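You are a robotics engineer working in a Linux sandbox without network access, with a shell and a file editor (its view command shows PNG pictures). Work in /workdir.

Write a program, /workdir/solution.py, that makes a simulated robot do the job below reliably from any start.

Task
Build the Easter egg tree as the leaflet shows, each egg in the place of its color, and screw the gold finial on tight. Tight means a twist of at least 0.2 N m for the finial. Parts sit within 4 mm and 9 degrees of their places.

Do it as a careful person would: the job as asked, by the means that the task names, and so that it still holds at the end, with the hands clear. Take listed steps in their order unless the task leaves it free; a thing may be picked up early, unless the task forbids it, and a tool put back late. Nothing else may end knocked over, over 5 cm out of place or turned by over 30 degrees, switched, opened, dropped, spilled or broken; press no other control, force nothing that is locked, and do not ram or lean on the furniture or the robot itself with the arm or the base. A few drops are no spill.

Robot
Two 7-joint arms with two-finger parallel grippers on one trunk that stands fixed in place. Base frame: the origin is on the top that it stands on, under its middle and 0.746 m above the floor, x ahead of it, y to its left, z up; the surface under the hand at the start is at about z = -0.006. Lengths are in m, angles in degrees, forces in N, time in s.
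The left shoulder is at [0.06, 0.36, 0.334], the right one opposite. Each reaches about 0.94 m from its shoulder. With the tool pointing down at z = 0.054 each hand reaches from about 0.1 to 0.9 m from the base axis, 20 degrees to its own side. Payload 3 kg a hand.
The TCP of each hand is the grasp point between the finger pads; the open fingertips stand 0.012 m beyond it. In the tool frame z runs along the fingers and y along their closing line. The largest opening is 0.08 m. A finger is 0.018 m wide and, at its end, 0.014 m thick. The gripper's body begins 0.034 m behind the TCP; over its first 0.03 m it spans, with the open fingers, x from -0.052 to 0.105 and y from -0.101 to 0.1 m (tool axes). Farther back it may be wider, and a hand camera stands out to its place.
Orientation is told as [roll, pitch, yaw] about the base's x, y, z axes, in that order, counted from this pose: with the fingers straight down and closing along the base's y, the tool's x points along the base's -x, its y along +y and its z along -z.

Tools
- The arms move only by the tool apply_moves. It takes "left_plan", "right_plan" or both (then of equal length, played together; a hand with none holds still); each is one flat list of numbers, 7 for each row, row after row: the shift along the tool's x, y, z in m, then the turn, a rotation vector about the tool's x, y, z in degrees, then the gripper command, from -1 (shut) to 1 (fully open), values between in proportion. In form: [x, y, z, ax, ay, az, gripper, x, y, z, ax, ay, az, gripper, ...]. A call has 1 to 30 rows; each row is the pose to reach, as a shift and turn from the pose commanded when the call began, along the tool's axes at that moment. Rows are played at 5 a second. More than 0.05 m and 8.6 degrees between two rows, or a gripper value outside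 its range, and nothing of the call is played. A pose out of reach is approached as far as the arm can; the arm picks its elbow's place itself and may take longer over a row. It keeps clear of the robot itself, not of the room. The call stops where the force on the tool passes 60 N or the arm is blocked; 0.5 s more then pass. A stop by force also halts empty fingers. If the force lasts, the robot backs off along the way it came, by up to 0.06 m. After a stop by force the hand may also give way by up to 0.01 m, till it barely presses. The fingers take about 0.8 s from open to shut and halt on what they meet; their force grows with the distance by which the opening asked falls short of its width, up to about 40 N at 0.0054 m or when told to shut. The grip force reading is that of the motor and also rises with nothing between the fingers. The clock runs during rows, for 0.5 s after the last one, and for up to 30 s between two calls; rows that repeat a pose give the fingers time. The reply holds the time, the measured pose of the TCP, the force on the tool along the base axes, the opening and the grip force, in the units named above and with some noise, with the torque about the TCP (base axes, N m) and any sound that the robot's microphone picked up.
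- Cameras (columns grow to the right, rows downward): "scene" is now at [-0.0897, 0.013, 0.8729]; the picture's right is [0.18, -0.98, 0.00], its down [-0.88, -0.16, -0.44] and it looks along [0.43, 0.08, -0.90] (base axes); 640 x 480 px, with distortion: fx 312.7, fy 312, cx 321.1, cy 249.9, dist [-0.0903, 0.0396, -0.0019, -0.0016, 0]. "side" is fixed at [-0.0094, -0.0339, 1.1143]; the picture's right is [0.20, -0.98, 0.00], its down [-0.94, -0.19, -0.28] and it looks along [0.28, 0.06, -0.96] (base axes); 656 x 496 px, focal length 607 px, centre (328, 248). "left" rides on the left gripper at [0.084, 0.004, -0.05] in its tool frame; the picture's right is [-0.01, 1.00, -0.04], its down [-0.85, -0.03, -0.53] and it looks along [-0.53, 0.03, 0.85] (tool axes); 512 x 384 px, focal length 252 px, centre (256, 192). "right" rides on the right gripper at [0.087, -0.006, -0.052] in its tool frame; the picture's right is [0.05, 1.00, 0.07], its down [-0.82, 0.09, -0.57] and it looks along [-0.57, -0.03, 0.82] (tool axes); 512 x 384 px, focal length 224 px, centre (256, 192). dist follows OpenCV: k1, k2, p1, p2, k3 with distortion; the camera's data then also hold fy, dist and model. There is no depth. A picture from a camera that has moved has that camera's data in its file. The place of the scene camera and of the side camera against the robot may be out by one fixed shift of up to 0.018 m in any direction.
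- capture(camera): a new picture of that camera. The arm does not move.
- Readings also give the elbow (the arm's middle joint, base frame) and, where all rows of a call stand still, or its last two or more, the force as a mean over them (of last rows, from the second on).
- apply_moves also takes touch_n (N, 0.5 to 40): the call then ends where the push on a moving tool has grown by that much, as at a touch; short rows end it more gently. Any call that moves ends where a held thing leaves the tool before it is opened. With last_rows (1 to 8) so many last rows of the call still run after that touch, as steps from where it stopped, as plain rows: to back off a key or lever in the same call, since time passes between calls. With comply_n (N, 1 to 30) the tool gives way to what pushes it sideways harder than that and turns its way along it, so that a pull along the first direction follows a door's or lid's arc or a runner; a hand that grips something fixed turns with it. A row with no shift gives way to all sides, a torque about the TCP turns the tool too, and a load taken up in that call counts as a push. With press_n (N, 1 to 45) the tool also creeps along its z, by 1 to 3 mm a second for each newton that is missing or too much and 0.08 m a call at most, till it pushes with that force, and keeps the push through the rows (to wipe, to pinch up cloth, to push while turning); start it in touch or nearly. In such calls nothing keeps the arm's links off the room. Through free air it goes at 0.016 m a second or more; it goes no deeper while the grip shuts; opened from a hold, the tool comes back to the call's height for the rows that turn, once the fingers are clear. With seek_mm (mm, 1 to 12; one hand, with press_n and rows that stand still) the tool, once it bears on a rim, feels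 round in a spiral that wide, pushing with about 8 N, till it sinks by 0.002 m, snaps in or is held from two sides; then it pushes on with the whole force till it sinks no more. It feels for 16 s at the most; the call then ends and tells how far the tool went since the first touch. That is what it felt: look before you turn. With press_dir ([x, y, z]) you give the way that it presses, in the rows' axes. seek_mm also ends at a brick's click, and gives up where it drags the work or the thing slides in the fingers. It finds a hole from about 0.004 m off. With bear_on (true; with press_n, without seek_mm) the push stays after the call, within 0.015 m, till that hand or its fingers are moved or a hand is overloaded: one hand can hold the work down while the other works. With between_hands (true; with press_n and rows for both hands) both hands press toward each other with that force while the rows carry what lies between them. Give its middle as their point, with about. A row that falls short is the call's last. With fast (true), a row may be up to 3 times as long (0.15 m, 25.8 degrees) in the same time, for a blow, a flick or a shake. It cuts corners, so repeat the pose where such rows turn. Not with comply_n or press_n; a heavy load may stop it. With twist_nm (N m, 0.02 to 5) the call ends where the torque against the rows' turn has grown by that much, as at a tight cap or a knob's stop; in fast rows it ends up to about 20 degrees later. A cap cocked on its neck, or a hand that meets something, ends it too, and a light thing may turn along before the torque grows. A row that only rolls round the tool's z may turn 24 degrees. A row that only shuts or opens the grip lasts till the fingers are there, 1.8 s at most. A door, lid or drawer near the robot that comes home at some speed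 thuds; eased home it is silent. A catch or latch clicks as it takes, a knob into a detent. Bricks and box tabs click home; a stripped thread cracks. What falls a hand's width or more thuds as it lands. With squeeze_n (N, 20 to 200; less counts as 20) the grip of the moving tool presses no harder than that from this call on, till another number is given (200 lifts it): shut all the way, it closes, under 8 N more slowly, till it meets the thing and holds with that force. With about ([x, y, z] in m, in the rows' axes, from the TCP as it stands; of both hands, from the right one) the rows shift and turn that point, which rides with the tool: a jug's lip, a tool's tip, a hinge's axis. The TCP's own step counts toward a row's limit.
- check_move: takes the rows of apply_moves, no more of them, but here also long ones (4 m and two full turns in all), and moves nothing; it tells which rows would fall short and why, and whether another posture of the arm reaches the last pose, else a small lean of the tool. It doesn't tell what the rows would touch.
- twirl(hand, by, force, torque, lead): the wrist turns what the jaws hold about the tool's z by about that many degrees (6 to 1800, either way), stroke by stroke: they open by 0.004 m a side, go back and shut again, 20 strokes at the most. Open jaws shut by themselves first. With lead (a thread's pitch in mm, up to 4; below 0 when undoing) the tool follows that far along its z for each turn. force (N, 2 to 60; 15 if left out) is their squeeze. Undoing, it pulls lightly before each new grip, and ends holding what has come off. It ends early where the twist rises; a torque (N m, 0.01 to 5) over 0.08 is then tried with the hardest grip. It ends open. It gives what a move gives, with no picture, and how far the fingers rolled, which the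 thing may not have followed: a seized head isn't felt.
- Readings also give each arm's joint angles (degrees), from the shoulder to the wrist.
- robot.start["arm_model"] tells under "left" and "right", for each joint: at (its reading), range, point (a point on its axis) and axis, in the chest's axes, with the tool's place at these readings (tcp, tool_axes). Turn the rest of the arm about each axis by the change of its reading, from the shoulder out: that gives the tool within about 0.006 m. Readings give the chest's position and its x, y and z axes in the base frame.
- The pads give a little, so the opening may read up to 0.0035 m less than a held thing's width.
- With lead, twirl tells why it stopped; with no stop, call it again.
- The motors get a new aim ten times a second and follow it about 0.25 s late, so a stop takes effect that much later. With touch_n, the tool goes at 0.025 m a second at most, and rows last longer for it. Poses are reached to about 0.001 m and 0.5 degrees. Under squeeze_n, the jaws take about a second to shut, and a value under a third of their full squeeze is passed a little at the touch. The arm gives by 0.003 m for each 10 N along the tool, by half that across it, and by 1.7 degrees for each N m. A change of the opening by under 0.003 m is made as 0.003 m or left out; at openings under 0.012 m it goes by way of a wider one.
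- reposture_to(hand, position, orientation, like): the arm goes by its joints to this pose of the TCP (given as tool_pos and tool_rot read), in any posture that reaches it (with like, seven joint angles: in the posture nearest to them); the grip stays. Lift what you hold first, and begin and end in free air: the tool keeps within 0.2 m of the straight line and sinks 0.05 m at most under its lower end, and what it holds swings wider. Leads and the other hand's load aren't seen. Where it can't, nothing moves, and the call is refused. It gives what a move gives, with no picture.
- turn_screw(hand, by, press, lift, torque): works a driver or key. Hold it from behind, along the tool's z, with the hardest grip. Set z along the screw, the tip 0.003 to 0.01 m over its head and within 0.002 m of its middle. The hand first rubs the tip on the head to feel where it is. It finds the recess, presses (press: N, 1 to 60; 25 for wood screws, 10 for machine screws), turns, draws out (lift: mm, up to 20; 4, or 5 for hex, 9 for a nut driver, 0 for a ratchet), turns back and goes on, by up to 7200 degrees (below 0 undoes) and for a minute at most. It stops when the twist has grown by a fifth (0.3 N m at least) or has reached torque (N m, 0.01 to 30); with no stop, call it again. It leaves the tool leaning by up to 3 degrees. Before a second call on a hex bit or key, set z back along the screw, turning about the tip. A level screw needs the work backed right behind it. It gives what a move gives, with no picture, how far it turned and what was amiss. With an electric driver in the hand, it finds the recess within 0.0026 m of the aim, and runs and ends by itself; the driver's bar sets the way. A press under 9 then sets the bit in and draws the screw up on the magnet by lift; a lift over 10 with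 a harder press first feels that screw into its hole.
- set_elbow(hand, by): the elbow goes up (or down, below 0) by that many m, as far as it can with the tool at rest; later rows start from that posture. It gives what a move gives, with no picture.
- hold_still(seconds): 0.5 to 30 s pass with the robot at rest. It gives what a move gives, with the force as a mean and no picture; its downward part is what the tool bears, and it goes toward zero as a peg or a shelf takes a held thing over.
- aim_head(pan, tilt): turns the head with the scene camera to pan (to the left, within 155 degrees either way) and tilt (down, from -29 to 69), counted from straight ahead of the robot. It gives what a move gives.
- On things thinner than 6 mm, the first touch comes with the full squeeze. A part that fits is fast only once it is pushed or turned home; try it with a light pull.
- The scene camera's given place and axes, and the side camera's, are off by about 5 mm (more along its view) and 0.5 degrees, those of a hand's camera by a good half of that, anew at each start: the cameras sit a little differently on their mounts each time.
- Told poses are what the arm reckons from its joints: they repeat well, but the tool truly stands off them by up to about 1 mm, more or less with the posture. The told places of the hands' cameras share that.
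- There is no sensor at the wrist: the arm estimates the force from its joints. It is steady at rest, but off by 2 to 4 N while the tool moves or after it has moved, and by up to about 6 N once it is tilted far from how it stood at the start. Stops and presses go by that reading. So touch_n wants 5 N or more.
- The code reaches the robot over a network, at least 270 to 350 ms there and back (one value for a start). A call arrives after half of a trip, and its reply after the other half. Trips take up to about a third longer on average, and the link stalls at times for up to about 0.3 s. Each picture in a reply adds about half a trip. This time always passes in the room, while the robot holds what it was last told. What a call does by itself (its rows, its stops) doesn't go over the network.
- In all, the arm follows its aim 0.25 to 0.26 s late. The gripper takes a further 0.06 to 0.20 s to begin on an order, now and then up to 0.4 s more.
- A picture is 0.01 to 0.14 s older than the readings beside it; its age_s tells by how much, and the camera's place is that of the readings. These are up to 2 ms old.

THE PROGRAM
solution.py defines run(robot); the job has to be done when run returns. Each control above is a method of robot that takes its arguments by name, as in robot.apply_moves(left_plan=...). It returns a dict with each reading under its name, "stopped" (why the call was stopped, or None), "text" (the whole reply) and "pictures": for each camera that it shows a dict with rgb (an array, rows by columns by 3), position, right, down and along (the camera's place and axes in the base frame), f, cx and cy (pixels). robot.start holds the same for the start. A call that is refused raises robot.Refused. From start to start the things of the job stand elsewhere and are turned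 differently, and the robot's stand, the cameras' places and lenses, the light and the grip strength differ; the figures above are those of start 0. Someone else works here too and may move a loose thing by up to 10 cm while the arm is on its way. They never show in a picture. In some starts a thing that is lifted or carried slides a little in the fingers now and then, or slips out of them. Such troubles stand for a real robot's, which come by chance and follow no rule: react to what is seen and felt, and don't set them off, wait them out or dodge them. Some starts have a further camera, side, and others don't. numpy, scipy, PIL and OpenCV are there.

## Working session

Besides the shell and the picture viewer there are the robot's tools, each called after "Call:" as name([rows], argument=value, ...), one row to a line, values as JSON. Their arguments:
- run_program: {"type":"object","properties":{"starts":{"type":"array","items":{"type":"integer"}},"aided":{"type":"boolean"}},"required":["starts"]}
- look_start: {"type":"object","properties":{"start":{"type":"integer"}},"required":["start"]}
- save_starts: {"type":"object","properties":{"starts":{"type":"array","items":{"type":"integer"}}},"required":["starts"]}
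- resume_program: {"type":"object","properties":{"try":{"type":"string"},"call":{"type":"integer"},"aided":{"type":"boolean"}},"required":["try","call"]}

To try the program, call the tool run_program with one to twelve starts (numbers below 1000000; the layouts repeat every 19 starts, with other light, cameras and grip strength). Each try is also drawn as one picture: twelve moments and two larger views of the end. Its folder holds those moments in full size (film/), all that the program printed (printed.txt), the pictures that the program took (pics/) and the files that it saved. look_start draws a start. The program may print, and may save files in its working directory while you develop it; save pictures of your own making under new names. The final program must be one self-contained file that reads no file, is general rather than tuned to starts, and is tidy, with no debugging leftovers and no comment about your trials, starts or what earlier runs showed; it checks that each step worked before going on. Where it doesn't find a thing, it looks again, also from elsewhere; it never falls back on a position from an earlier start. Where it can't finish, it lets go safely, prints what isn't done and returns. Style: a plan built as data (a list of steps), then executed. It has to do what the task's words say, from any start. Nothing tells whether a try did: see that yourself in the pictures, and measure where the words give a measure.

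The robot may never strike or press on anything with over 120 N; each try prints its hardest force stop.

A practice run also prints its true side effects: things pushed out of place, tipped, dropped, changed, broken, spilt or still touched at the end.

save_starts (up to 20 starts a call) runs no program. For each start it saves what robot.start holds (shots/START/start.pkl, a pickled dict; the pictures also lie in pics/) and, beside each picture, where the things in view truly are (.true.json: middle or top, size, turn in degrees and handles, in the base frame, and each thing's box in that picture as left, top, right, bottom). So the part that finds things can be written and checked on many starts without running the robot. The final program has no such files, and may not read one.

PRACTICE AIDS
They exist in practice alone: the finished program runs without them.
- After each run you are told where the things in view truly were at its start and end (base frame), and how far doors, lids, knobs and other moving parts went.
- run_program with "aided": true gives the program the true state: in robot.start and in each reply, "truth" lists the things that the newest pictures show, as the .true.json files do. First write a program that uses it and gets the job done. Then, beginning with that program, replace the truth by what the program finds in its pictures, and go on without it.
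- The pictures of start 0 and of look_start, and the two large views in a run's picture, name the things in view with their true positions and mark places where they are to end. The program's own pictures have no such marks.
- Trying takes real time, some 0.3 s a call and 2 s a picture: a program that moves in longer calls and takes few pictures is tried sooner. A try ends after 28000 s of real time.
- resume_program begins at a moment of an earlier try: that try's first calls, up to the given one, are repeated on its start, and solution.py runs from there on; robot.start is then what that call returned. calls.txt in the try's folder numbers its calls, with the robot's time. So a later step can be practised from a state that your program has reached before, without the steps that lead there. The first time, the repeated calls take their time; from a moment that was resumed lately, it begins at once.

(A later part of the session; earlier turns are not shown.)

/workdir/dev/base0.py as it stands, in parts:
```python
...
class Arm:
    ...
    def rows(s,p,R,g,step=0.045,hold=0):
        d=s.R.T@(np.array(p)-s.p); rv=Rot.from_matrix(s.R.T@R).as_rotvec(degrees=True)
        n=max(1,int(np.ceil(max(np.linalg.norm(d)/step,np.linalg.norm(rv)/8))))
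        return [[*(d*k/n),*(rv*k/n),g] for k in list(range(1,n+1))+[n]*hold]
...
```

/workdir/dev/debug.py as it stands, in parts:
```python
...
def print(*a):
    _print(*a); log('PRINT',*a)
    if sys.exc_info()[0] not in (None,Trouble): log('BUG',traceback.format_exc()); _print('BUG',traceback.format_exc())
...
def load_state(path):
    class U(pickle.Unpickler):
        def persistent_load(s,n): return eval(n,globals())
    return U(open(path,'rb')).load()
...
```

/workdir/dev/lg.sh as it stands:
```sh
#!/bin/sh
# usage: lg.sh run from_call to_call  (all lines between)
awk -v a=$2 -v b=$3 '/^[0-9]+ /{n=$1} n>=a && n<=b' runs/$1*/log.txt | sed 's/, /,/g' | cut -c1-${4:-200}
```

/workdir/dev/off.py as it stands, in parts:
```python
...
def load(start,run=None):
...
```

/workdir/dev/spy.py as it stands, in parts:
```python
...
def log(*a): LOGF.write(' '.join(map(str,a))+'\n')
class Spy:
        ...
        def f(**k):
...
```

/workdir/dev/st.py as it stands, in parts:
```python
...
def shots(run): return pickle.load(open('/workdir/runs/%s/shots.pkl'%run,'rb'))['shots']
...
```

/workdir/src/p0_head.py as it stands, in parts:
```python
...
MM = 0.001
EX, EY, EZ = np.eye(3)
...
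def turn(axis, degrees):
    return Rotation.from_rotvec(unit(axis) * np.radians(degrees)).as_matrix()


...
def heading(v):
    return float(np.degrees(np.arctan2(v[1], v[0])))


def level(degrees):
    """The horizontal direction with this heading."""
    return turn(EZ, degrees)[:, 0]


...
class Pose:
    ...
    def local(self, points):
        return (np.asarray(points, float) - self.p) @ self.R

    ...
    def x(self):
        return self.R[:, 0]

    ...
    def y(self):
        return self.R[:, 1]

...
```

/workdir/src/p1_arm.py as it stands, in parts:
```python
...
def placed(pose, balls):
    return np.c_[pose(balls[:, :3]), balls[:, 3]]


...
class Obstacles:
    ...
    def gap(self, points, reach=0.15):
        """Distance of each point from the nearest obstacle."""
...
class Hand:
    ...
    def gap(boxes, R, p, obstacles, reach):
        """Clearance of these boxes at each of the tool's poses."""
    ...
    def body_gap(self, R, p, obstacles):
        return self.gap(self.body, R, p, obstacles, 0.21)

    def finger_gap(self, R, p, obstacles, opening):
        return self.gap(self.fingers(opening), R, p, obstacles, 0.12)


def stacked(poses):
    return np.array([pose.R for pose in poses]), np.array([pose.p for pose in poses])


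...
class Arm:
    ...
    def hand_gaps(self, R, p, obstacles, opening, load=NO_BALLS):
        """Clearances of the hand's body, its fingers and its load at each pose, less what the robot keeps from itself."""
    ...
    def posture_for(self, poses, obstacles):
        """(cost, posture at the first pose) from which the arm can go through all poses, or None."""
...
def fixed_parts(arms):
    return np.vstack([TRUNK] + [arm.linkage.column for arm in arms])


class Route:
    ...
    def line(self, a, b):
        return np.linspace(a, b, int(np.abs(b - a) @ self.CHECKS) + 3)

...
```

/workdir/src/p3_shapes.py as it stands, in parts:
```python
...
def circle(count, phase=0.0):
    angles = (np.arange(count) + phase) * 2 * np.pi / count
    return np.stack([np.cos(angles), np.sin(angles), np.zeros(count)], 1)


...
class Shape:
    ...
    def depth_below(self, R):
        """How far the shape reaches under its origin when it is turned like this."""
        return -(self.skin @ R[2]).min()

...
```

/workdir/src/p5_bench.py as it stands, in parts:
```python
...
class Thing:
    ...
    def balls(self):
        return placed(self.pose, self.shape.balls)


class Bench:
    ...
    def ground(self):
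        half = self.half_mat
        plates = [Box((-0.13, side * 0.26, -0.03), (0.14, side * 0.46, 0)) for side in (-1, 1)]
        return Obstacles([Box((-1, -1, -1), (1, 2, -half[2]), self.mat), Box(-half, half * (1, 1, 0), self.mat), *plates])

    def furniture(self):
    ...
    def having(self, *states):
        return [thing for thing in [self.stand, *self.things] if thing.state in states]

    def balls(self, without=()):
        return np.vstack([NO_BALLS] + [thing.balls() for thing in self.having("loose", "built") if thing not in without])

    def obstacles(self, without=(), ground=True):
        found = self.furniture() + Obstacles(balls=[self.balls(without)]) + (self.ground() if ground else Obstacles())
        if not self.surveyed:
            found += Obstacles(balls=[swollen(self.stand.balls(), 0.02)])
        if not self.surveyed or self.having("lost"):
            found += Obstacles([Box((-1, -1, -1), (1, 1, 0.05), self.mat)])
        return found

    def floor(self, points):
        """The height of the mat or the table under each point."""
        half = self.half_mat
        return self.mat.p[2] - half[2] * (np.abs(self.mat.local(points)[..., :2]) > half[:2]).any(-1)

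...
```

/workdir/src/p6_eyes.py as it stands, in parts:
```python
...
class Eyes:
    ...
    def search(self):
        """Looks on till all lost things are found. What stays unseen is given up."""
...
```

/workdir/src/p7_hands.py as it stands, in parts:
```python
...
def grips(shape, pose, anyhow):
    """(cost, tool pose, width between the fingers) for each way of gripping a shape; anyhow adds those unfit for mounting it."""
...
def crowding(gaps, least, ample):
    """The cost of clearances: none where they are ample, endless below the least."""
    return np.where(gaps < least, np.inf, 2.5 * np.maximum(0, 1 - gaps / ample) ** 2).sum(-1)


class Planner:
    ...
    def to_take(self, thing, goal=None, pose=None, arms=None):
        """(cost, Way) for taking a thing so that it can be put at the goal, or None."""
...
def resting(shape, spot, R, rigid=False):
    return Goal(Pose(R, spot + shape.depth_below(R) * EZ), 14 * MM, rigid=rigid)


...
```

```bash
cd /workdir && cat > dev/a4.py <<'E'
from dev.st import *
for st in ['033_start4/state_585.pkl','036_start23/state_610.pkl']:
  B=load_state(st); bench=B.bench
  egg=[t for t in bench.things if t.name=='blue egg' and t.state=='loose'][0]
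  print(egg.pose.p,egg.pose.z,'mat',bench.mat.local(egg.pose.p),bench.mat.R.T@egg.pose.z,bench.half_mat,'sheet',bench.sheet.local(egg.pose.p),'floor',bench.floor(egg.pose.p), egg.shape.depth_below(egg.pose.R))
  print('sheet in mat',bench.mat.local(bench.sheet.p))
  around=bench.obstacles([egg],ground=False); ground=bench.ground()
  G=grips(egg.shape,egg.pose,True); print(len(G))
  for arm in B.arms[1:]:
    n=0; rows=[]
    for c,g,w in G:
        R,p=stacked([g]); bg=arm.hand.body_gap(R,p,ground)[0]; fg=arm.hand.finger_gap(R,p,ground,w+6.5*MM)[0]; h=arm.hand_gaps(R,p,around,w+6.5*MM)[0]
        short=min(0,h[0]-0.0038)+min(0,h[1]-0.0008)+min(0,bg-0.0023)+min(0,fg-0.0013)
        rows.append((short,c,g,w,bg,fg,h))
    rows.sort(key=lambda r:-r[0])
    for short,c,g,w,bg,fg,h in rows[:14]:
        print(arm.side,'%.1f'%c,'yaw %.0f tilt %.0f roll %.0f'%(heading(g.y)-90-heading(bench.mat.x),np.degrees(np.arcsin(g.x[2])),np.degrees(np.arcsin(g.y[2]))),np.round(np.array([g.p[2],w,bg,fg,*h[:2]])*1000,1),(arm.posture_for([g],around+ground) or [None])[0])
  t=time.time(); print(B.planner.to_take(egg), time.time()-t)
E
python -m dev.a4
```

```text
[ 0.594 -0.126  0.011] [ 0.881 -0.441 -0.173] mat [ 0.199 -0.241  0.008] [ 0.826 -0.537 -0.173] [0.163 0.405 0.008] sheet [ 0.238  0.018 -0.011] floor -0.0053925879667484095 0.016288718963787904
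sheet in mat [ 0.182 -0.003 -0.002]
3408
right 4.1 yaw -258 tilt -30 roll 0 [12.6 40.   3.3  1.6  7.4 10.6] 0.28639239563331537
right 5.1 yaw -258 tilt -30 roll 0 [15.1 40.   5.8  1.6  8.  10.6] 0.2858419536859153
right 8.6 yaw -258 tilt -30 roll 0 [17.2 40.   8.   2.2 10.1 13.8] 0.2853575954179157
right 4.1 yaw -78 tilt 30 roll 0 [12.6 40.  28.6  1.6  8.  10.6] 0.25992211068786497
right 5.1 yaw -78 tilt 30 roll 0 [15.1 40.  31.1  1.6  8.  10.6] 0.2597154062653293
right 8.6 yaw -78 tilt 30 roll 0 [17.2 40.  33.2  2.2 11.2 13.8] 0.2587914663996264
right 8.6 yaw -78 tilt 40 roll 0 [16.6 40.  21.6  1.9 17.8 13.9] 0.28821532504805447
right 8.6 yaw -78 tilt 50 roll 0 [15.8 40.   8.9  1.5 12.1 14.3] 0.3134897902750352
right 4.1 yaw -78 tilt 40 roll 0 [12.6 40.  17.6  1.  13.7  9.8] 0.2897743039085153
right 5.1 yaw -78 tilt 40 roll 0 [15.1 40.  20.1  1.  14.9  9.8] 0.2895992319895954
right 8.6 yaw -78 tilt 20 roll 0 [17.7 40.  39.6  2.7  3.4 14. ] 0.6104701888760442
right 8.6 yaw -258 tilt -20 roll 0 [17.7 40.  27.2  2.7  3.4 14. ] 0.5935423982693807
right 10.6 yaw -258 tilt -20 roll -12 [17.2 39.  17.2  0.8  5.3 13.6] 0.31056396254099516
right 10.6 yaw -78 tilt 20 roll 12 [17.2 39.  17.2  0.8  5.3 13.6] 0.28390526108653225
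None 0.1827080249786377
[ 0.595 -0.119  0.01 ] [ 0.942 -0.289 -0.171] mat [ 0.202 -0.235  0.008] [ 0.904 -0.392 -0.171] [0.163 0.404 0.008] sheet [ 0.231  0.029 -0.013] floor -0.005952359326260195 0.0162392522546462
sheet in mat [ 0.178 -0.004 -0.01 ]
3408
right 8.6 yaw 82 tilt -30 roll 0 [14.6 45.   4.5  2.1  3.9  9.2] 0.5227344305295285
right 8.6 yaw -98 tilt 20 roll 0 [15.1 45.  37.6  1.9  4.1  9.4] 0.4461936912997479
right 5.1 yaw -98 tilt 30 roll 0 [12.5 45.  26.2  2.6 10.7  6.3] 0.25629172438320796
right 8.6 yaw -98 tilt 30 roll 0 [14.6 45.  27.8  2.1 12.1  9.2] 0.255129875602742
right 5.1 yaw -98 tilt 40 roll 0 [12.5 45.  17.2  3.  16.1  5.6] 0.3643189101629056
right 8.6 yaw -98 tilt 40 roll 0 [14.  45.  17.6  2.4 17.3  9.5] 0.3629690867255114
right 4.1 yaw -98 tilt 50 roll 0 [10.  45.   3.6  1.3 17.8  5.3] 0.446513100078763
right 5.1 yaw -98 tilt 50 roll 0 [12.5 45.   6.1  3.4 19.4  5.9] 0.44510355680372066
right 8.6 yaw -98 tilt 50 roll 0 [13.2 45.   6.8  2.6 22.5 10.3] 0.442925618950088
right 4.1 yaw -83 tilt 20 roll 0 [11.1 43.  33.6  2.5  5.1  9.3] 0.7809858190761914
right 5.1 yaw -83 tilt 20 roll 0 [13.6 43.  36.1  4.1  5.1  9.3] 0.7563913738996053
right 8.6 yaw -83 tilt 20 roll 0 [16.2 43.  38.7  4.4  7.3 11.5] 0.6592442463960232
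right 4.1 yaw -83 tilt 30 roll 0 [11.1 43.  27.6  2.1 12.   8.1] 0.21815866936436212
right 5.1 yaw -83 tilt 30 roll 0 [13.6 43.  30.1  3.9 12.   8.1] 0.19836311003837787
None 0.18506669998168945
```

```bash
cd /workdir && python - <<'E'
from dev.ed import sub
sub('''            room = np.minimum(arm.hand.body_gap(R, p, ground) - MM, arm.hand.finger_gap(R, p, ground, width + 14 * MM))
            high = np.nonzero(room > 0.5 * MM + spare)[0]
            for extra, opening in ((0, width + 14 * MM), (0.7, width + 6.5 * MM)) if len(high) else ():
                tight = crowding(arm.hand_gaps(R[high], p[high], around, opening)[:, :2], least, self.AMPLE)
                sifted += [(costs[k] + extra + more, arm, poses[k], opening, width) for k, more in zip(high, tight)]
''','''            under_body = arm.hand.body_gap(R, p, ground) - MM
            for extra, opening in (0, width + 14 * MM), (0.7, width + 6.5 * MM):
                high = np.nonzero(np.minimum(under_body, arm.hand.finger_gap(R, p, ground, opening)) > 0.5 * MM + spare)[0]
                if len(high):
                    tight = crowding(arm.hand_gaps(R[high], p[high], around, opening)[:, :2], least, self.AMPLE)
                    sifted += [(costs[k] + extra + more, arm, poses[k], opening, width) for k, more in zip(high, tight)]
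''')
E
python -m dev.a4 | grep -v "^right"; ls shots | tr '\n' ' '; ls shots/9 shots/9/pics; python -c "
import json;d=json.load(open('/workdir/shots/9/pics/'+[f for f in __import__('os').listdir('/workdir/shots/9/pics') if f.endswith('true.json')][0]));print(json.dumps(d)[:1500])"
```

```text
[ 0.594 -0.126  0.011] [ 0.881 -0.441 -0.173] mat [ 0.199 -0.241  0.008] [ 0.826 -0.537 -0.173] [0.163 0.405 0.008] sheet [ 0.238  0.018 -0.011] floor -0.0053925879667484095 0.016288718963787904
sheet in mat [ 0.182 -0.003 -0.002]
3408
(np.float64(6.096912023545244), Way(arm=<dev.st.Arm object at 0x7f3883475bd0>, path=[<dev.st.Pose object at 0x7f3880c68530>, <dev.st.Pose object at 0x7f3880c6abd0>, <dev.st.Pose object at 0x7f3880d56f90>], opening=np.float64(0.0465), width=np.float64(0.04), onward=[], posture=array([0.178, 0.558, 0.081, 2.014, 0.734, 0.759, 0.908]))) 0.21195411682128906
[ 0.595 -0.119  0.01 ] [ 0.942 -0.289 -0.171] mat [ 0.202 -0.235  0.008] [ 0.904 -0.392 -0.171] [0.163 0.404 0.008] sheet [ 0.231  0.029 -0.013] floor -0.005952359326260195 0.0162392522546462
sheet in mat [ 0.178 -0.004 -0.01 ]
3408
(np.float64(5.197792308867536), Way(arm=<dev.st.Arm object at 0x7f38830fc180>, path=[<dev.st.Pose object at 0x7f3883121670>, <dev.st.Pose object at 0x7f38831215b0>, <dev.st.Pose object at 0x7f3883196a50>], opening=np.float64(0.049499999999999995), width=np.float64(0.043), onward=[], posture=array([0.145, 0.595, 0.064, 1.995, 0.962, 0.847, 0.777]))) 0.23778867721557617
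0 1 2 3 4 5 6 7 8 ls: cannot access 'shots/9': No such file or directory
ls: cannot access 'shots/9/pics': No such file or directory
Traceback (most recent call last):
  File "<string>", line 2, in <module>
    import json;d=json.load(open('/workdir/shots/9/pics/'+[f for f in __import__('os').listdir('/workdir/shots/9/pics') if f.endswith('true.json')][0]));print(json.dumps(d)[:1500])
                                                                      ~~~~~~~~~~~~~~~~~~~~~~~~^^^^^^^^^^^^^^^^^^^^^^^^^
FileNotFoundError: [Errno 2] No such file or directory: '/workdir/shots/9/pics'
```

```bash
cd /workdir && cat > dev/mc2.py <<'E'
"""eggs that have rolled against the leaflet holder, the stand, the mat's edge"""
from dev.st import *
B=load_state(sys.argv[1]); bench=B.bench; rng=np.random.default_rng(int(sys.argv[2])); mode=sys.argv[4]
egg=[t for t in bench.things if t.kind=='egg' and t.state=='loose'][0]
for t in bench.having('loose'):
    if t is not egg: t.state='gone'
robot=Obstacles(balls=[fixed_parts(B.arms)]); out=[]; t0=time.time()
furn=bench.furniture(); sheet=Obstacles([furn.boxes[-1]])
target={'sheet':sheet,'stand':Obstacles(balls=[bench.stand.balls()]),'robot':robot,'wall':Obstacles(furn.boxes[:2])}[mode]
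while len(out)<int(sys.argv[3]):
    p=bench.mat((rng.uniform(-0.35,0.39),rng.uniform(-0.6,0.5),0)); p[2]=bench.floor(p)
    if not 0.012<target.gap(p[None]+0.015*EZ)[0]<0.032: continue
    R=turn(EZ,rng.uniform(0,360))@turn(EY,100); pose=resting(egg.shape,p,R).pose; b=placed(pose,egg.shape.balls)
    g=(target.gap(b[:,:3])-b[:,3]).min()
    if not 0<g<0.003 or (bench.ground().gap(b[:,:3])-b[:,3]).min()<-0.002: continue
    egg.pose=pose; t=time.time(); r=B.planner.to_take(egg); out.append((*p[:2],1,r[0] if r else 99,heading(pose.z),time.time()-t))
out=np.array(out); print('unreachable',np.mean(out[:,3]==99),'time',out[:,5].mean(),out[:,5].max())
im=np.full((850,1200,3),255,np.uint8); px=lambda p:(int(650-p[1]*1000),int(850-p[0]*1000))
for b in np.vstack([bench.balls([egg]),robot.balls[robot.balls[:,2]<0.1],bench.furniture().balls]): cv2.circle(im,px(b),int(b[3]*1000),(200,200,200),-1)
cv2.polylines(im,[np.array([px(bench.mat(bench.half_mat*(x,y,0))) for x,y in((1,1),(1,-1),(-1,-1),(-1,1))])],True,(0,0,0))
for o in out:
    c=(0,0,255) if o[3]==99 else (0,160,255) if o[3]>8 else (0,160,0); cv2.circle(im,px(o),3,c,-1)
    if o[2]: cv2.line(im,px(o),px(o[:2]+0.012*level(o[4])[:2]),c,1)
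cv2.imwrite('/tmp/a.png',im)
E
ls runs/036_start23/state*; python -m dev.mc2 036_start23/state_65.pkl 0 250 sheet
```

```text
runs/036_start23/state_121.pkl
runs/036_start23/state_146.pkl
runs/036_start23/state_169.pkl
runs/036_start23/state_196.pkl
runs/036_start23/state_218.pkl
runs/036_start23/state_242.pkl
runs/036_start23/state_263.pkl
runs/036_start23/state_307.pkl
runs/036_start23/state_335.pkl
runs/036_start23/state_475.pkl
runs/036_start23/state_497.pkl
runs/036_start23/state_529.pkl
runs/036_start23/state_556.pkl
runs/036_start23/state_583.pkl
runs/036_start23/state_610.pkl
runs/036_start23/state_631.pkl
runs/036_start23/state_65.pkl
runs/036_start23/state_658.pkl
runs/036_start23/state_683.pkl
unreachable 0.772 time 0.19652289867401124 0.7016386985778809
```

View /tmp/a.png

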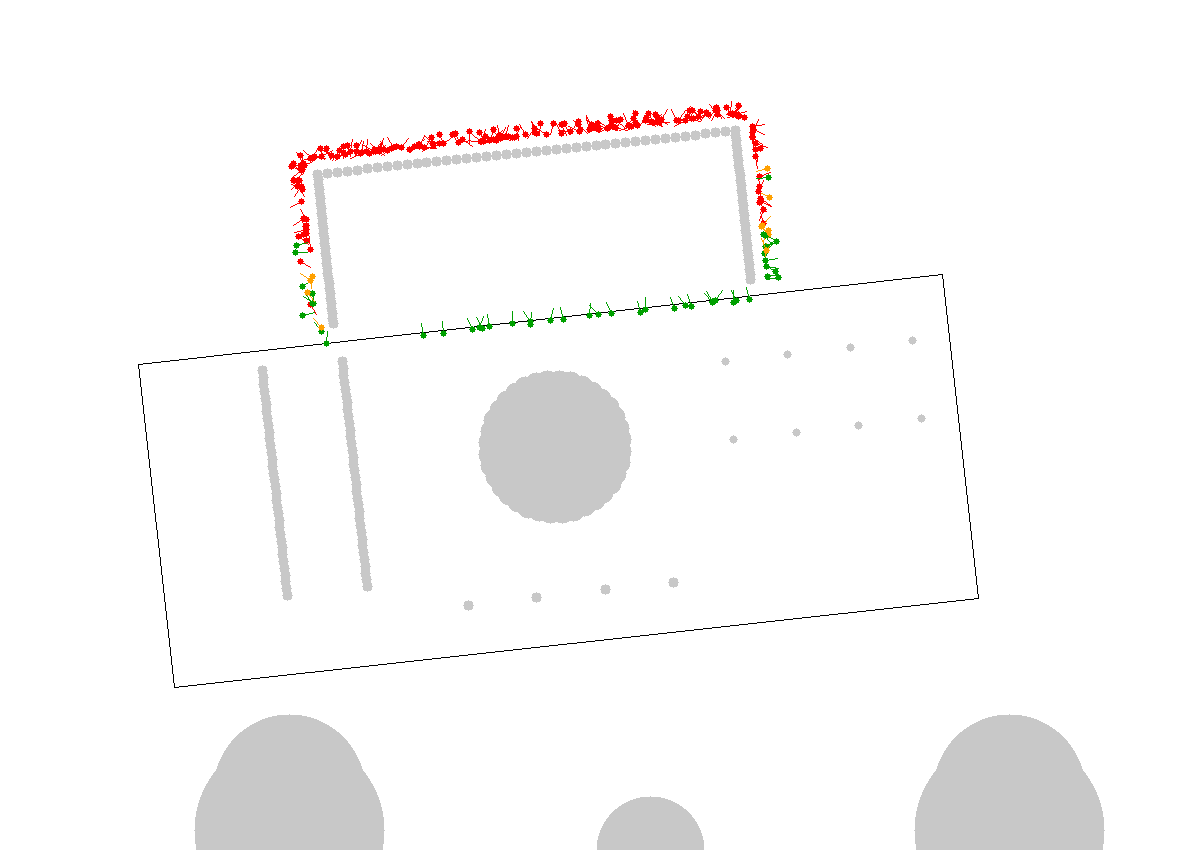

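```bash
cd /workdir && dev/lg.sh 036_start25 591 640 210
```

```text
591 capture left #117
    fit pink egg sup 0.77 n 61 d [-0.5,-0.5,0.7] 0.2
  sits pink egg True
==== done set the pink egg on the short branch 59s ERR [-0.0,1.8,0.5] tilt 0/0
==== STEP set the blue egg on the short branch call 591
  to_take blue egg  None 1.9s
  to_take blue egg  (0.94,'left',[349.7,-382.9,16.1],'tilt 40') 0.3s
  to_take blue egg  (0.94,'left',[349.7,-382.9,16.1],'tilt 40') 0.4s
  to_take blue egg ghost (1.19,'left',[268.8,-112.6,24.0],'tilt 30') 1.1s
  to_take blue egg  None 3.7s
  to_take blue egg ghost (1.16,'left',[245.6,-189.9,24.0],'tilt 30') 0.1s
  to_take blue egg  None 4.3s
  to_take blue egg ghost (1.17,'left',[318.9,-168.4,24.0],'tilt 30') 0.1s
  to_take blue egg  None 3.2s
  to_take blue egg ghost (0.93,'left',[165.6,-136.8,16.5],'tilt 30') 0.1s
  to_take blue egg  None 3.3s
  to_take blue egg ghost (1.07,'left',[351.1,-361.3,16.5],'tilt 30') 0.1s
  to_take blue egg  None 3.1s
  to_take blue egg ghost (1.58,'left',[425.8,-354.7,16.5],'tilt 30') 0.3s
  to_take blue egg  None 3.1s
  to_take blue egg ghost (1.31,'right',[500.5,-348.1,16.5],'tilt 30') 0.3s
  to_take blue egg  None 3.5s
  to_take blue egg ghost (1.28,'left',[420.9,-129.3,24.0],'tilt 30') 0.1s
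  to_take blue egg  None 3.1s
  to_take blue egg ghost (5.13,'left',[268.8,-113.9,26.4],'tilt 55') 3.4s
  to_take blue egg  (3.43,'right',[349.7,-382.9,14.1],'tilt 10') 3.6s
592 1098.9 apply r [0.4373,-0.3195,0.334] [-0.1,-0.1,6.3] F [0.5,0.0,-1.4] -0.11 w 0.0434  
593 1100.8 repos l [0.3584,0.0714,0.2846] [8.3,37.4,-84.7] F [0.0,-0.4,0.1] -0.03 w 0.0434 [42,-3,13,129,-24,84,-23] 
594 1103.2 repos l [0.4355,0.4131,0.3351] [-0.1,-0.1,8.4] F [0.4,0.8,1.6] -0.06 w 0.0434 [-8,-30,0,148,0,62,0] 
595 1104.8 repos r [0.4303,-0.3805,0.1941] [-8.6,7.7,43.4] F [0.1,-0.7,0.1] 0.06 w 0.0434 [8,-17,-9,160,-23,38,-26] 
596 1106.5 repos r [0.3501,-0.3721,0.0814] [0.2,9.9,89.5] F [1.2,-0.2,0.7] 0.04 w 0.0434 [5,-3,-13,172,-46,15,-53] 
597 capture right #118
    fit blue egg sup 0.83 n 111 d [-0.1,-0.5,0.1] 0.9
598 1110.0 apply r [0.3497,-0.3824,0.0279] [0.0,10.1,89.9] F [-0.6,1.6,0.1] 0.07 w 0.0434  
599 1111.5 apply r [0.3501,-0.3824,0.0142] [0.0,10.1,89.9] F [0.1,0.2,1.1] 0.1 w 0.0434  
600 capture right #119
    fit blue egg sup 0.81 n 143 d [0.2,-0.7,0.7] 0.7
601 1113.1 apply r [0.35,-0.3846,0.0142] [0.0,10.1,89.9] F [0.6,0.6,0.7] -0.01 w 0.0434  
602 1114.9 apply r [0.3499,-0.3847,0.0152] [0.0,10.1,90.4] F [-0.4,-0.2,-0.4] -0.02 w 0.0434  
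603 1116.7 apply r [0.3498,-0.3847,0.0151] [0.0,10.1,90.4] F [-0.5,-0.1,-0.4] -0.01 w 0.0283  
604 1118.6 apply r [0.3494,-0.3736,0.0825] [0.2,10.1,90.0] F [0.1,-0.1,-1.7] 0.0 w 0.0283  
605 1121.0 repos r [0.2687,-0.1065,0.0861] [0.1,8.8,89.5] F [-0.7,0.1,0.0] -0.05 w 0.0283 [34,0,17,164,-14,23,-26] 
606 capture right #120
    in hand True sup 0.68/0.69 d [0.0,0.1,0.4] [-0.1,-0.3,0.2] ERR [-0.4,-0.5,0.3] tilt 100/101 0.2s
  seat [268.9,-114.4,22.9] goal [268.8,-112.6,21.1]
607 1123.6 apply r [0.2692,-0.1149,0.0372] [0.1,9.0,89.5] F [-0.4,-1.4,1.6] 0.16 w 0.0283  
608 1124.6 apply r [0.2691,-0.1142,0.0373] [0.1,9.0,89.5] F [-0.6,-2.2,1.0] 0.05 w 0.0283  
609 1125.7 apply r [0.269,-0.1141,0.0361] [0.0,9.5,89.5] F [-1.0,-2.1,1.0] 0.03 w 0.0283  
610 1128.2 apply r [0.2688,-0.114,0.0224] [0.0,9.5,90.0] F [-0.6,1.1,0.8] 0.09 w 0.0283  ['touch']
611 1129.6 apply r [0.2688,-0.1139,0.0224] [0.0,9.6,89.6] F [-1.4,0.0,-0.1] 0.0 w 0.0283  ['touch']
612 1130.9 apply r [0.2689,-0.1139,0.0224] [0.0,9.6,89.6] F [-1.3,0.0,0.0] 0.0 w 0.0434  
613 1132.7 apply r [0.2686,-0.1051,0.0815] [0.1,9.6,89.7] F [0.3,0.9,-1.6] 0.02 w 0.0434  
614 capture right #121
  to_take blue egg  (3.25,'left',[266.3,-114.2,23.5],'tilt -25') 1.6s
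615 1136.0 apply l [0.4357,0.413,0.3349] [0.1,0.0,8.1] F [0.5,0.4,1.4] -0.06 w 0.0434  
616 1138.1 repos r [0.4372,-0.3206,0.3347] [0.1,0.1,6.0] F [1.1,0.2,-0.3] -0.08 w 0.0434 [6,-30,0,148,0,62,0] 
617 1141.0 repos l [0.284,0.1225,0.29] [-7.1,21.8,-103.8] F [0.7,1.9,-0.2] 0.05 w 0.0434 [51,-24,2,148,-12,76,-45] 
618 1143.7 repos l [0.3024,-0.0173,0.2216] [-24.8,-2.0,174.4] F [0.5,1.2,1.2] 0.09 w 0.0434 [59,4,2,129,-13,70,-117] 
619 1146.4 repos l [0.2665,-0.1376,0.0876] [0.1,-25.2,91.1] F [-0.4,0.8,-0.5] 0.06 w 0.0434 [58,33,12,109,-16,64,-188] 
620 capture left #122
    fit blue egg sup 0.67 n 101 d [0.0,0.1,-0.9] 0.9
621 1150.2 apply l [0.2663,-0.1138,0.0362] [0.0,-25.2,91.8] F [-0.6,0.4,0.0] 0.18 w 0.0434  
622 1151.7 apply l [0.2667,-0.1144,0.0225] [0.0,-25.2,91.7] F [-1.9,0.3,1.6] 0.02 w 0.0434  
623 capture left #123
    fit blue egg sup 0.66 n 99 d [0.5,1.4,-0.8] 0.2
624 1153.3 apply l [0.2666,-0.1129,0.0217] [-0.1,-24.7,91.8] F [-0.7,1.2,1.5] 0.03 w 0.0434  
625 1154.3 apply l [0.2665,-0.113,0.0217] [-0.1,-24.7,91.8] F [-0.7,1.1,1.5] 0.02 w 0.0434  
626 1156.2 apply l [0.2666,-0.1128,0.0217] [0.1,-25.1,91.7] F [-0.3,1.2,0.2] 0.01 w 0.0286  
627 1158.2 apply l [0.2666,-0.1377,0.0865] [0.1,-25.1,91.7] F [-1.1,0.2,0.5] -0.3 w 0.0286  
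628 1160.3 repos l [0.2924,-0.0818,0.1608] [-18.4,-17.7,135.5] F [-0.7,0.9,0.2] -0.07 w 0.0286 [59,18,7,119,-14,67,-153] 
629 1162.2 repos l [0.3046,-0.016,0.2216] [-25.3,-1.7,174.5] F [0.2,0.2,1.1] -0.14 w 0.0286 [58,4,3,129,-13,70,-117] 
630 1164.1 repos l [0.3003,0.0536,0.2652] [-20.4,13.3,-146.7] F [0.5,-0.3,0.9] 0.03 w 0.0286 [55,-10,2,138,-12,73,-81] 
631 1166.0 repos l [0.2843,0.1228,0.2904] [-7.7,21.7,-104.0] F [0.2,0.6,0.1] -0.09 w 0.0286 [51,-24,2,148,-11,76,-45] 
632 1167.4 repos l [0.2822,0.1525,0.2532] [-19.6,24.4,-68.9] F [-0.9,-0.4,1.2] 0.07 w 0.0286 [40,-17,0,147,6,80,-28] 
633 1168.9 repos l [0.2886,0.1637,0.2344] [-28.3,36.7,-34.9] F [-1.4,-1.3,1.0] -0.05 w 0.0286 [32,-10,-6,147,22,84,-9] 
634 1170.4 repos l [0.3179,0.1714,0.2268] [-28.4,55.5,1.1] F [-0.1,-0.8,0.6] 0.06 w 0.0286 [25,-4,-12,146,39,87,8] 
635 1171.9 repos l [0.3725,0.193,0.2239] [-0.2,74.4,59.8] F [1.5,-0.9,3.3] -0.04 w 0.0286 [18,4,-19,146,56,92,25] 
636 1173.2 repos l [0.3723,0.1924,0.174] [0.6,73.9,60.5] F [-0.4,-0.4,3.4] 0.31 w 0.0286 [9,11,-9,145,57,88,20] 
637 capture left #124
    in hand True sup 0.60/0.66 d [-0.6,0.0,2.3] [-0.2,17.3,-0.1] ERR [0.6,-0.9,-0.3] tilt 17/1 0.2s
638 1175.2 apply l [0.407,0.1722,0.1737] [-0.1,74.2,60.0] F [0.9,-1.6,1.0] -0.12 w 0.0286  
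639 capture left #125
    in hand True sup 0.67/0.70 d [0.0,-0.1,-0.0] [0.0,-0.1,0.0] ERR [0.1,-1.2,-0.3] tilt 17/1 0.2s
    fit short branch sup 0.61 n 211 d [1.5,-2.3,1.4] 0.4
640 1177.5 repos l [0.3713,0.1864,0.1914] [-0.2,57.2,60.0] F [0.4,-0.9,2.1] -0.08 w 0.0286 [23,-2,-17,151,53,73,30] 
```

```bash
cd /workdir && dev/lg.sh 036_start25 641 668 170; cat > /tmp/v.py <<'E'
from dev.st import *
S=shots(sys.argv[1]); ims=[np.array(S[int(k)]['data']['rgb']) for k in sys.argv[2:]]
while len(ims)%2: ims.append(ims[-1]*0)
cv2.imwrite('/tmp/a.png',np.vstack([np.hstack(ims[k:k+2]) for k in range(0,len(ims),2)])[...,::-1])
E
cp /tmp/v.py dev/v.py; python -m dev.v 036_start25 123 124 125 126
```

```text
641 capture left #126
    in hand True sup 0.65/0.67 d [-0.2,0.0,0.0] [0.0,-0.1,0.0] ERR [0.3,-0.7,-1.8] tilt 0/18 0.2s
642 1179.4 apply l [0.4056,0.1654,0.1911] [-0.2,57.2,60.0] F [0.2,-1.5,2.6] 0.08 w 0.0286  
643 capture left #127
    in hand True sup 0.67/0.67 d [0.5,0.1,-0.1] [0.0,0.0,0.0] ERR [0.2,-0.7,-1.2] tilt 0/18 0.2s
    fit short branch sup 0.64 n 212 d [-0.3,-0.2,0.2] 0.1
  seat [369.1,138.5,151.0] goal [367.8,136.2,147.9]
644 1181.9 apply l [0.369,0.1384,0.1648] [-0.3,57.2,60.0] F [0.8,-1.2,2.6] 0.09 w 0.0286  
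645 1182.9 apply l [0.369,0.1387,0.1646] [-0.2,57.2,60.0] F [0.8,-1.3,2.6] 0.09 w 0.0286  
646 1184.7 apply l [0.3691,0.1386,0.16] [-0.2,57.2,60.0] F [1.8,-0.1,3.2] 0.06 w 0.0286  ['touch']
647 1186.1 apply l [0.369,0.1386,0.16] [0.1,57.1,60.0] F [0.4,1.1,2.1] 0.18 w 0.0286  ['touch']
648 1187.9 apply l [0.4061,0.1666,0.1916] [-0.6,56.8,59.3] F [1.7,-0.7,2.0] -0.2 w 0.0286  
649 1189.2 repos l [0.3709,0.1861,0.1914] [-0.3,57.2,59.8] F [1.1,-0.5,1.5] -0.13 w 0.0286 [22,-2,-16,151,53,73,30] 
650 capture left #128
    in hand True sup 0.65/0.68 d [-0.3,-0.0,0.1] [0.0,-0.1,0.0] ERR [0.9,-1.2,-1.4] tilt 0/18 0.2s
651 1191.1 apply l [0.4061,0.1656,0.1914] [-0.2,57.2,59.8] F [-0.1,-0.3,0.6] 0.09 w 0.0286  
652 capture left #129
    in hand True sup 0.67/0.67 d [0.4,0.0,-0.1] [-0.0,0.0,0.0] ERR [0.8,-1.4,-1.0] tilt 0/18 0.2s
    fit short branch sup 0.62 n 213 d [0.1,0.1,-0.0] 0.1
  seat [369.1,138.6,151.0] goal [367.7,136.3,147.9]
653 1193.7 apply l [0.369,0.1387,0.1642] [-0.3,57.2,59.8] F [0.0,-0.4,2.8] 0.11 w 0.0286  
654 1195.4 apply l [0.3688,0.1386,0.1601] [-0.3,57.2,59.8] F [0.3,0.0,3.3] 0.07 w 0.0286  ['touch']
655 1196.8 apply l [0.3688,0.1386,0.1601] [-0.2,57.2,59.8] F [1.0,-0.9,3.5] -0.06 w 0.0286  ['touch']
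656 1198.6 apply l [0.4057,0.1659,0.1914] [-0.3,57.2,59.8] F [1.5,-1.1,3.2] -0.13 w 0.0286  
657 1200.0 repos l [0.3707,0.1861,0.1917] [-0.3,57.1,59.8] F [0.7,-2.3,3.4] -0.14 w 0.0286 [21,-2,-15,151,53,73,30] 
658 capture left #130
    in hand True sup 0.64/0.65 d [-0.3,-0.0,0.1] [0.0,-0.1,0.0] ERR [0.6,-1.4,-1.2] tilt 0/18 0.2s
659 1201.9 apply l [0.4057,0.1656,0.1914] [-0.3,57.2,59.8] F [1.4,-0.3,3.4] -0.04 w 0.0286  
660 capture left #131
    in hand True sup 0.67/0.67 d [0.3,0.0,-0.1] [0.0,0.0,0.0] ERR [0.4,-1.5,-1.1] tilt 0/18 0.2s
    fit short branch sup 0.63 n 212 d [0.1,-0.0,0.0] 0.1
  seat [369.3,138.6,151.0] goal [367.9,136.3,148.0]
661 1204.5 apply l [0.3706,0.1381,0.1644] [-0.2,57.1,59.8] F [0.0,-1.3,2.2] 0.18 w 0.0286  
662 1205.6 apply l [0.3705,0.1392,0.1646] [-0.3,57.2,59.8] F [0.0,-1.5,1.8] 0.13 w 0.0286  
663 1206.7 apply l [0.3705,0.1382,0.1646] [-0.2,57.2,59.8] F [-0.1,-0.3,2.4] 0.14 w 0.0286  
664 1208.5 apply l [0.3706,0.1381,0.1601] [-0.3,57.2,59.8] F [0.2,-0.9,3.3] 0.13 w 0.0286  ['touch']
665 1209.8 apply l [0.3707,0.1383,0.1601] [0.2,57.4,60.2] F [0.4,-0.6,3.4] 0.1 w 0.0286  ['touch']
666 1211.7 apply l [0.406,0.1668,0.1915] [0.0,57.4,60.1] F [1.2,0.4,2.9] -0.09 w 0.0286  
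667 1213.5 repos l [0.3712,0.186,0.1914] [-0.1,57.4,60.0] F [2.0,-0.6,2.1] 0.0 w 0.0286 [-3,-2,9,151,54,74,30] 
668 capture left #132
    in hand True sup 0.65/0.67 d [-0.3,-0.1,0.1] [0.0,-0.1,0.0] ERR [0.3,-1.2,-1.4] tilt 0/18 0.2s
```

View /tmp/a.png

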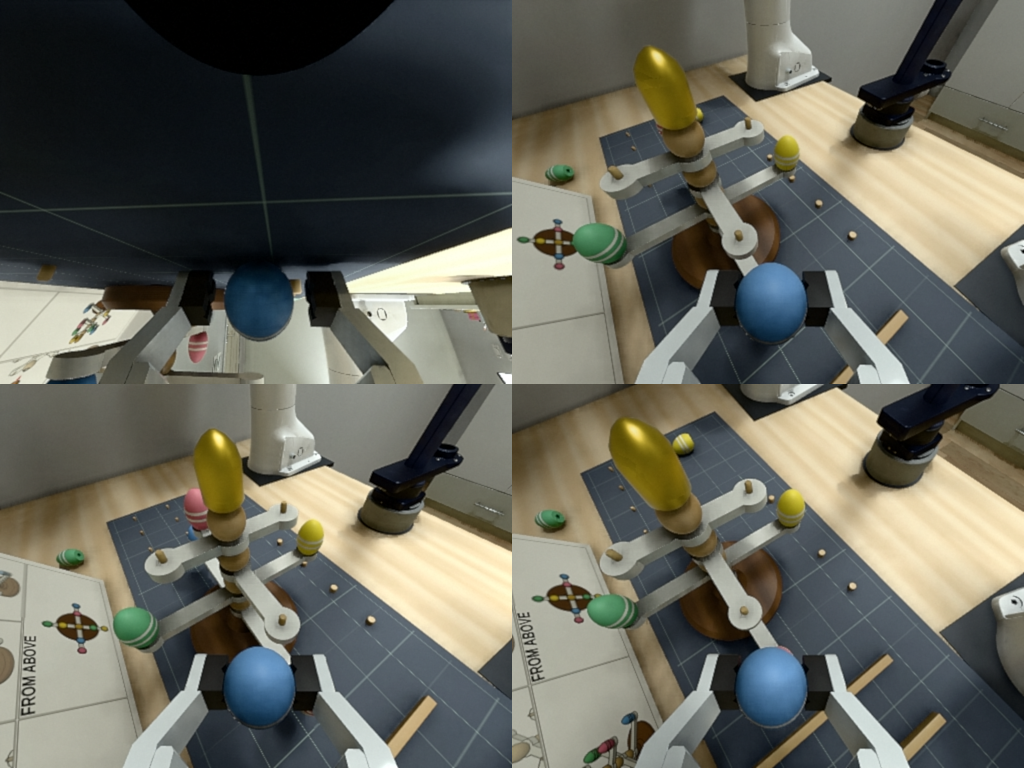

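```bash
cd /workdir && python - <<'E'
import re,glob
import numpy as np
rows=[]
for f in sorted(glob.glob('runs/0[23]*/log.txt')):
    step=''
    for l in open(f):
        if '==== STEP' in l: step=l[10:45].strip()
        m=re.search(r'in hand (\w+) sup ([\d.]+)/([\d.]+) d \[([^\]]*)\] \[([^\]]*)\](.*)',l)
        if m:
            a,b=float(m[2]),float(m[3]); d=np.array(eval(m[4])); r=np.array(eval(m[5]))
            rows.append((a,b))
            if abs(r).max()>3 or np.linalg.norm(d)>2.5 or b-a>0.05 or m[1]=='False': print(f[5:17],step[:28],l.strip()[8:130].replace(', ',','))
print(len(rows))
E
```

```text
026_start0/l set the red egg on the short True sup 0.69/0.75 d [1.2,-0.4,0.2] [-0.1,2.6,-0.3]  0.2s
033_start1/l thread on the long branch ca False sup 0.34/0.35 d [0.0,0.0,0.0] [0.0,0.0,0.0] ERR [0.5,-0.2,-0.3] tilt 0/0 yaw 174.4/174.0 0.3s
033_start1/l thread on the short branch c False sup 0.28/0.28 d [0.0,0.0,0.0] [0.0,0.0,0.0] ERR [-0.4,0.1,0.6] tilt 0/0 yaw 84.7/85.0 0.3s
033_start1/l thread on the short branch c False sup 0.28/0.28 d [0.0,0.0,0.0] [0.0,0.0,0.0] ERR [-0.9,-0.2,-0.2] tilt 0/0 yaw 84.7/85.0 0.4s
033_start1/l thread on the shortest branc False sup 0.36/0.37 d [0.0,0.0,0.0] [0.0,0.0,0.0] ERR [0.1,0.3,0.4] tilt 0/1 yaw -5.9/-6.0 0.6s
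033_start2/l thread on the long branch ca False sup 0.37/0.38 d [0.0,0.0,0.0] [0.0,0.0,0.0] ERR [0.7,-0.3,0.2] tilt 0/0 yaw -178.6/1.0 0.3s
033_start2/l thread on the shortest branc False sup 0.32/0.31 d [0.0,0.0,0.0] [0.0,0.0,0.0] ERR [-0.3,-0.7,-0.3] tilt 0/0 yaw 1.5/2.0 0.3s
033_start2/l thread on the shortest branc False sup 0.27/0.31 d [0.0,0.0,0.0] [0.0,0.0,0.0] ERR [-0.7,-0.4,-0.2] tilt 0/0 yaw 1.5/2.0 0.3s
033_start4/l thread on the shortest branc False sup 0.26/0.28 d [0.0,0.0,0.0] [0.0,0.0,0.0] ERR [0.2,-0.3,0.2] tilt 0/0 yaw 6.6/-173.0 0.3s
033_start4/l thread on the shortest branc False sup 0.26/0.29 d [0.0,0.0,0.0] [0.0,0.0,0.0] ERR [0.8,-0.3,0.6] tilt 0/0 yaw 6.6/-173.0 0.5s
033_start4/l set the blue egg on the long True sup 0.54/0.72 d [2.1,-0.0,-2.6] [-1.7,-0.7,-1.2] ERR [0.1,-0.3,0.6] tilt 2/1 0.2s
033_start5/l set the blue egg on the shor True sup 0.64/0.70 d [-0.0,-0.1,-0.1] [0.0,-0.7,0.0] ERR [0.1,0.0,0.7] tilt 1/0 0.2s
033_start5/l set the blue egg on the shor True sup 0.61/0.70 d [0.1,-0.1,-0.1] [0.1,-0.1,0.0] ERR [0.7,-0.3,1.1] tilt 1/0 0.3s
033_start6/l thread on the shortest branc False sup 0.38/0.38 d [0.0,0.0,0.0] [0.0,0.0,0.0] ERR [-1.8,-0.1,-0.8] tilt 0/0 yaw 5.4/5.0 0.5s
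035_start19/ set the pink egg on the shor True sup 0.39/0.64 d [6.1,-0.2,-1.2] [0.0,0.8,-0.3] ERR [0.6,-0.2,1.8] tilt 1/1 0.2s
035_start19/ set the blue egg on the shor True sup 0.63/0.72 d [0.1,0.0,0.3] [0.2,-3.3,0.3] ERR [-1.0,-1.0,1.1] tilt 4/3 0.2s
035_start4/l set the blue egg on the shor True sup 0.63/0.68 d [0.2,0.0,0.0] [-0.0,0.5,-0.0] ERR [0.3,0.6,1.5] tilt 1/1 0.2s
035_start5/l clear the ground round the s True sup 0.78/0.87 d [-0.6,-0.4,-0.4] [-0.2,-3.2,0.3] ERR [0.3,0.2,0.3] tilt 19/16 0.2s
035_start5/l thread on the short branch c True sup 0.77/0.85 d [-0.3,-0.7,-0.3] [2.0,-0.1,0.4] ERR [0.4,1.8,-0.6] tilt 2/3 yaw -84.0/96.0 0.2s
035_start5/l set the blue egg on the shor True sup 0.59/0.71 d [0.2,-0.2,-0.4] [0.0,-0.6,0.0] ERR [0.5,0.2,1.1] tilt 1/0 0.2s
035_start5/l set the green egg on the sho True sup 0.67/0.76 d [0.3,0.0,0.4] [-0.1,2.9,-0.2] ERR [-0.2,-0.4,0.9] tilt 3/1 0.2s
035_start5/l set the green egg on the sho True sup 0.70/0.75 d [0.0,-0.1,-0.0] [-0.0,-0.1,-0.0] ERR [-0.3,0.2,1.2] tilt 3/1 0.2s
035_start7/l thread on the shortest branc True sup 0.80/0.88 d [-1.3,0.1,-0.8] [-1.2,-0.6,0.0] ERR [-0.4,-0.0,0.8] tilt 1/3 yaw 176.2/-4.0 0.2s
035_start8/l thread on the longest branch True sup 0.77/0.86 d [-0.2,-1.0,-0.6] [-2.3,-0.4,0.6] ERR [-0.6,-0.6,0.4] tilt 3/3 yaw -92.3/88.0 0.3s
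036_start20/ thread a bead on the short b True sup 0.55/0.73 d [0.3,-0.0,-0.5] [-0.5,-7.3,-0.0] ERR [-0.1,0.1,-0.1] tilt 7/6 0.2s
036_start20/ set the pink egg on the shor True sup 0.78/0.87 d [0.2,-0.2,0.3] [0.2,2.2,0.7] ERR [-0.1,0.8,2.1] tilt 2/1 0.2s
036_start21/ thread on the long branch ca True sup 0.60/0.69 d [0.1,0.2,4.4] [0.2,2.6,0.0] ERR [0.3,0.2,-0.2] tilt 3/3 yaw 1.3/1.0 0.2s
036_start21/ set the yellow egg on the sh True sup 0.74/0.80 d [3.7,-0.1,-2.2] [-0.0,1.7,-0.0] ERR [0.3,0.0,0.5] tilt 2/3 0.2s
036_start22/ thread a bead on the short b True sup 0.69/0.71 d [-2.4,-0.1,1.1] [-0.1,-0.5,0.0] ERR [0.1,0.4,0.0] tilt 1/0 0.2s
036_start23/ thread a bead on the longest True sup 0.66/0.72 d [-1.0,-0.0,0.1] [-0.1,-1.0,0.0] ERR [0.1,-0.1,-0.8] tilt 1/0 0.2s
036_start23/ thread on the shortest branc True sup 0.70/0.89 d [-9.1,0.3,-1.8] [-0.1,-5.4,-0.1] ERR [-3.7,-1.0,5.1] tilt 5/1 yaw 6.6/-174.0 0.2s
036_start23/ thread on the shortest branc True sup 0.76/0.81 d [-0.3,0.1,-0.1] [0.0,-0.2,-0.1] ERR [-4.3,-0.7,4.2] tilt 0/5 yaw 6.4/-174.0 0.3s
036_start23/ thread on the shortest branc True sup 0.77/0.88 d [4.4,-0.6,1.2] [0.4,1.5,0.1] ERR [-1.6,-0.6,0.2] tilt 2/2 yaw 6.0/-174.0 0.2s
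036_start23/ thread a bead on the shortes True sup 0.71/0.77 d [-0.0,0.0,0.7] [0.0,0.8,-0.0] ERR [-0.1,0.2,-0.4] tilt 1/2 0.3s
036_start24/ clear the ground round the s True sup 0.77/0.85 d [-0.2,0.4,-0.2] [1.0,-2.6,0.3] ERR [-0.6,0.4,0.6] tilt 19/16 0.2s
036_start24/ set the green egg on the sho True sup 0.63/0.72 d [-2.3,0.7,1.0] [2.7,2.3,2.4] ERR [0.1,-1.2,-0.7] tilt 100/100 0.2s
036_start24/ set the green egg on the sho True sup 0.79/0.85 d [-0.0,0.3,0.6] [0.3,1.9,1.1] ERR [0.4,0.3,0.8] tilt 2/1 0.2s
036_start25/ thread a bead on the long br True sup 0.55/0.61 d [-0.9,0.1,0.4] [0.0,-0.8,0.0] ERR [-0.8,0.3,-0.5] tilt 1/0 0.2s
036_start25/ set the blue egg on the shor True sup 0.60/0.66 d [-0.6,0.0,2.3] [-0.2,17.3,-0.1] ERR [0.6,-0.9,-0.3] tilt 17/1 0.2s
036_start26/ clear the ground round the s True sup 0.75/0.76 d [-2.3,-0.2,1.0] [-0.1,-0.8,-0.0] ERR [-0.4,0.1,-0.6] tilt 1/0 0.9s
036_start26/ thread a bead on the long br True sup 0.64/0.65 d [-2.2,-0.2,1.4] [-0.1,-0.5,0.0] ERR [0.1,-0.3,-0.9] tilt 1/0 0.2s
036_start26/ screw the finial on tight ca True sup 0.34/0.74 d [-1.3,-0.3,-0.7] [1.5,0.6,-7.6]  0.2s
036_start26/ screw the finial on tight ca True sup 0.63/0.68 d [-0.4,0.0,0.2] [-0.0,0.1,0.3]  0.2s
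782
```

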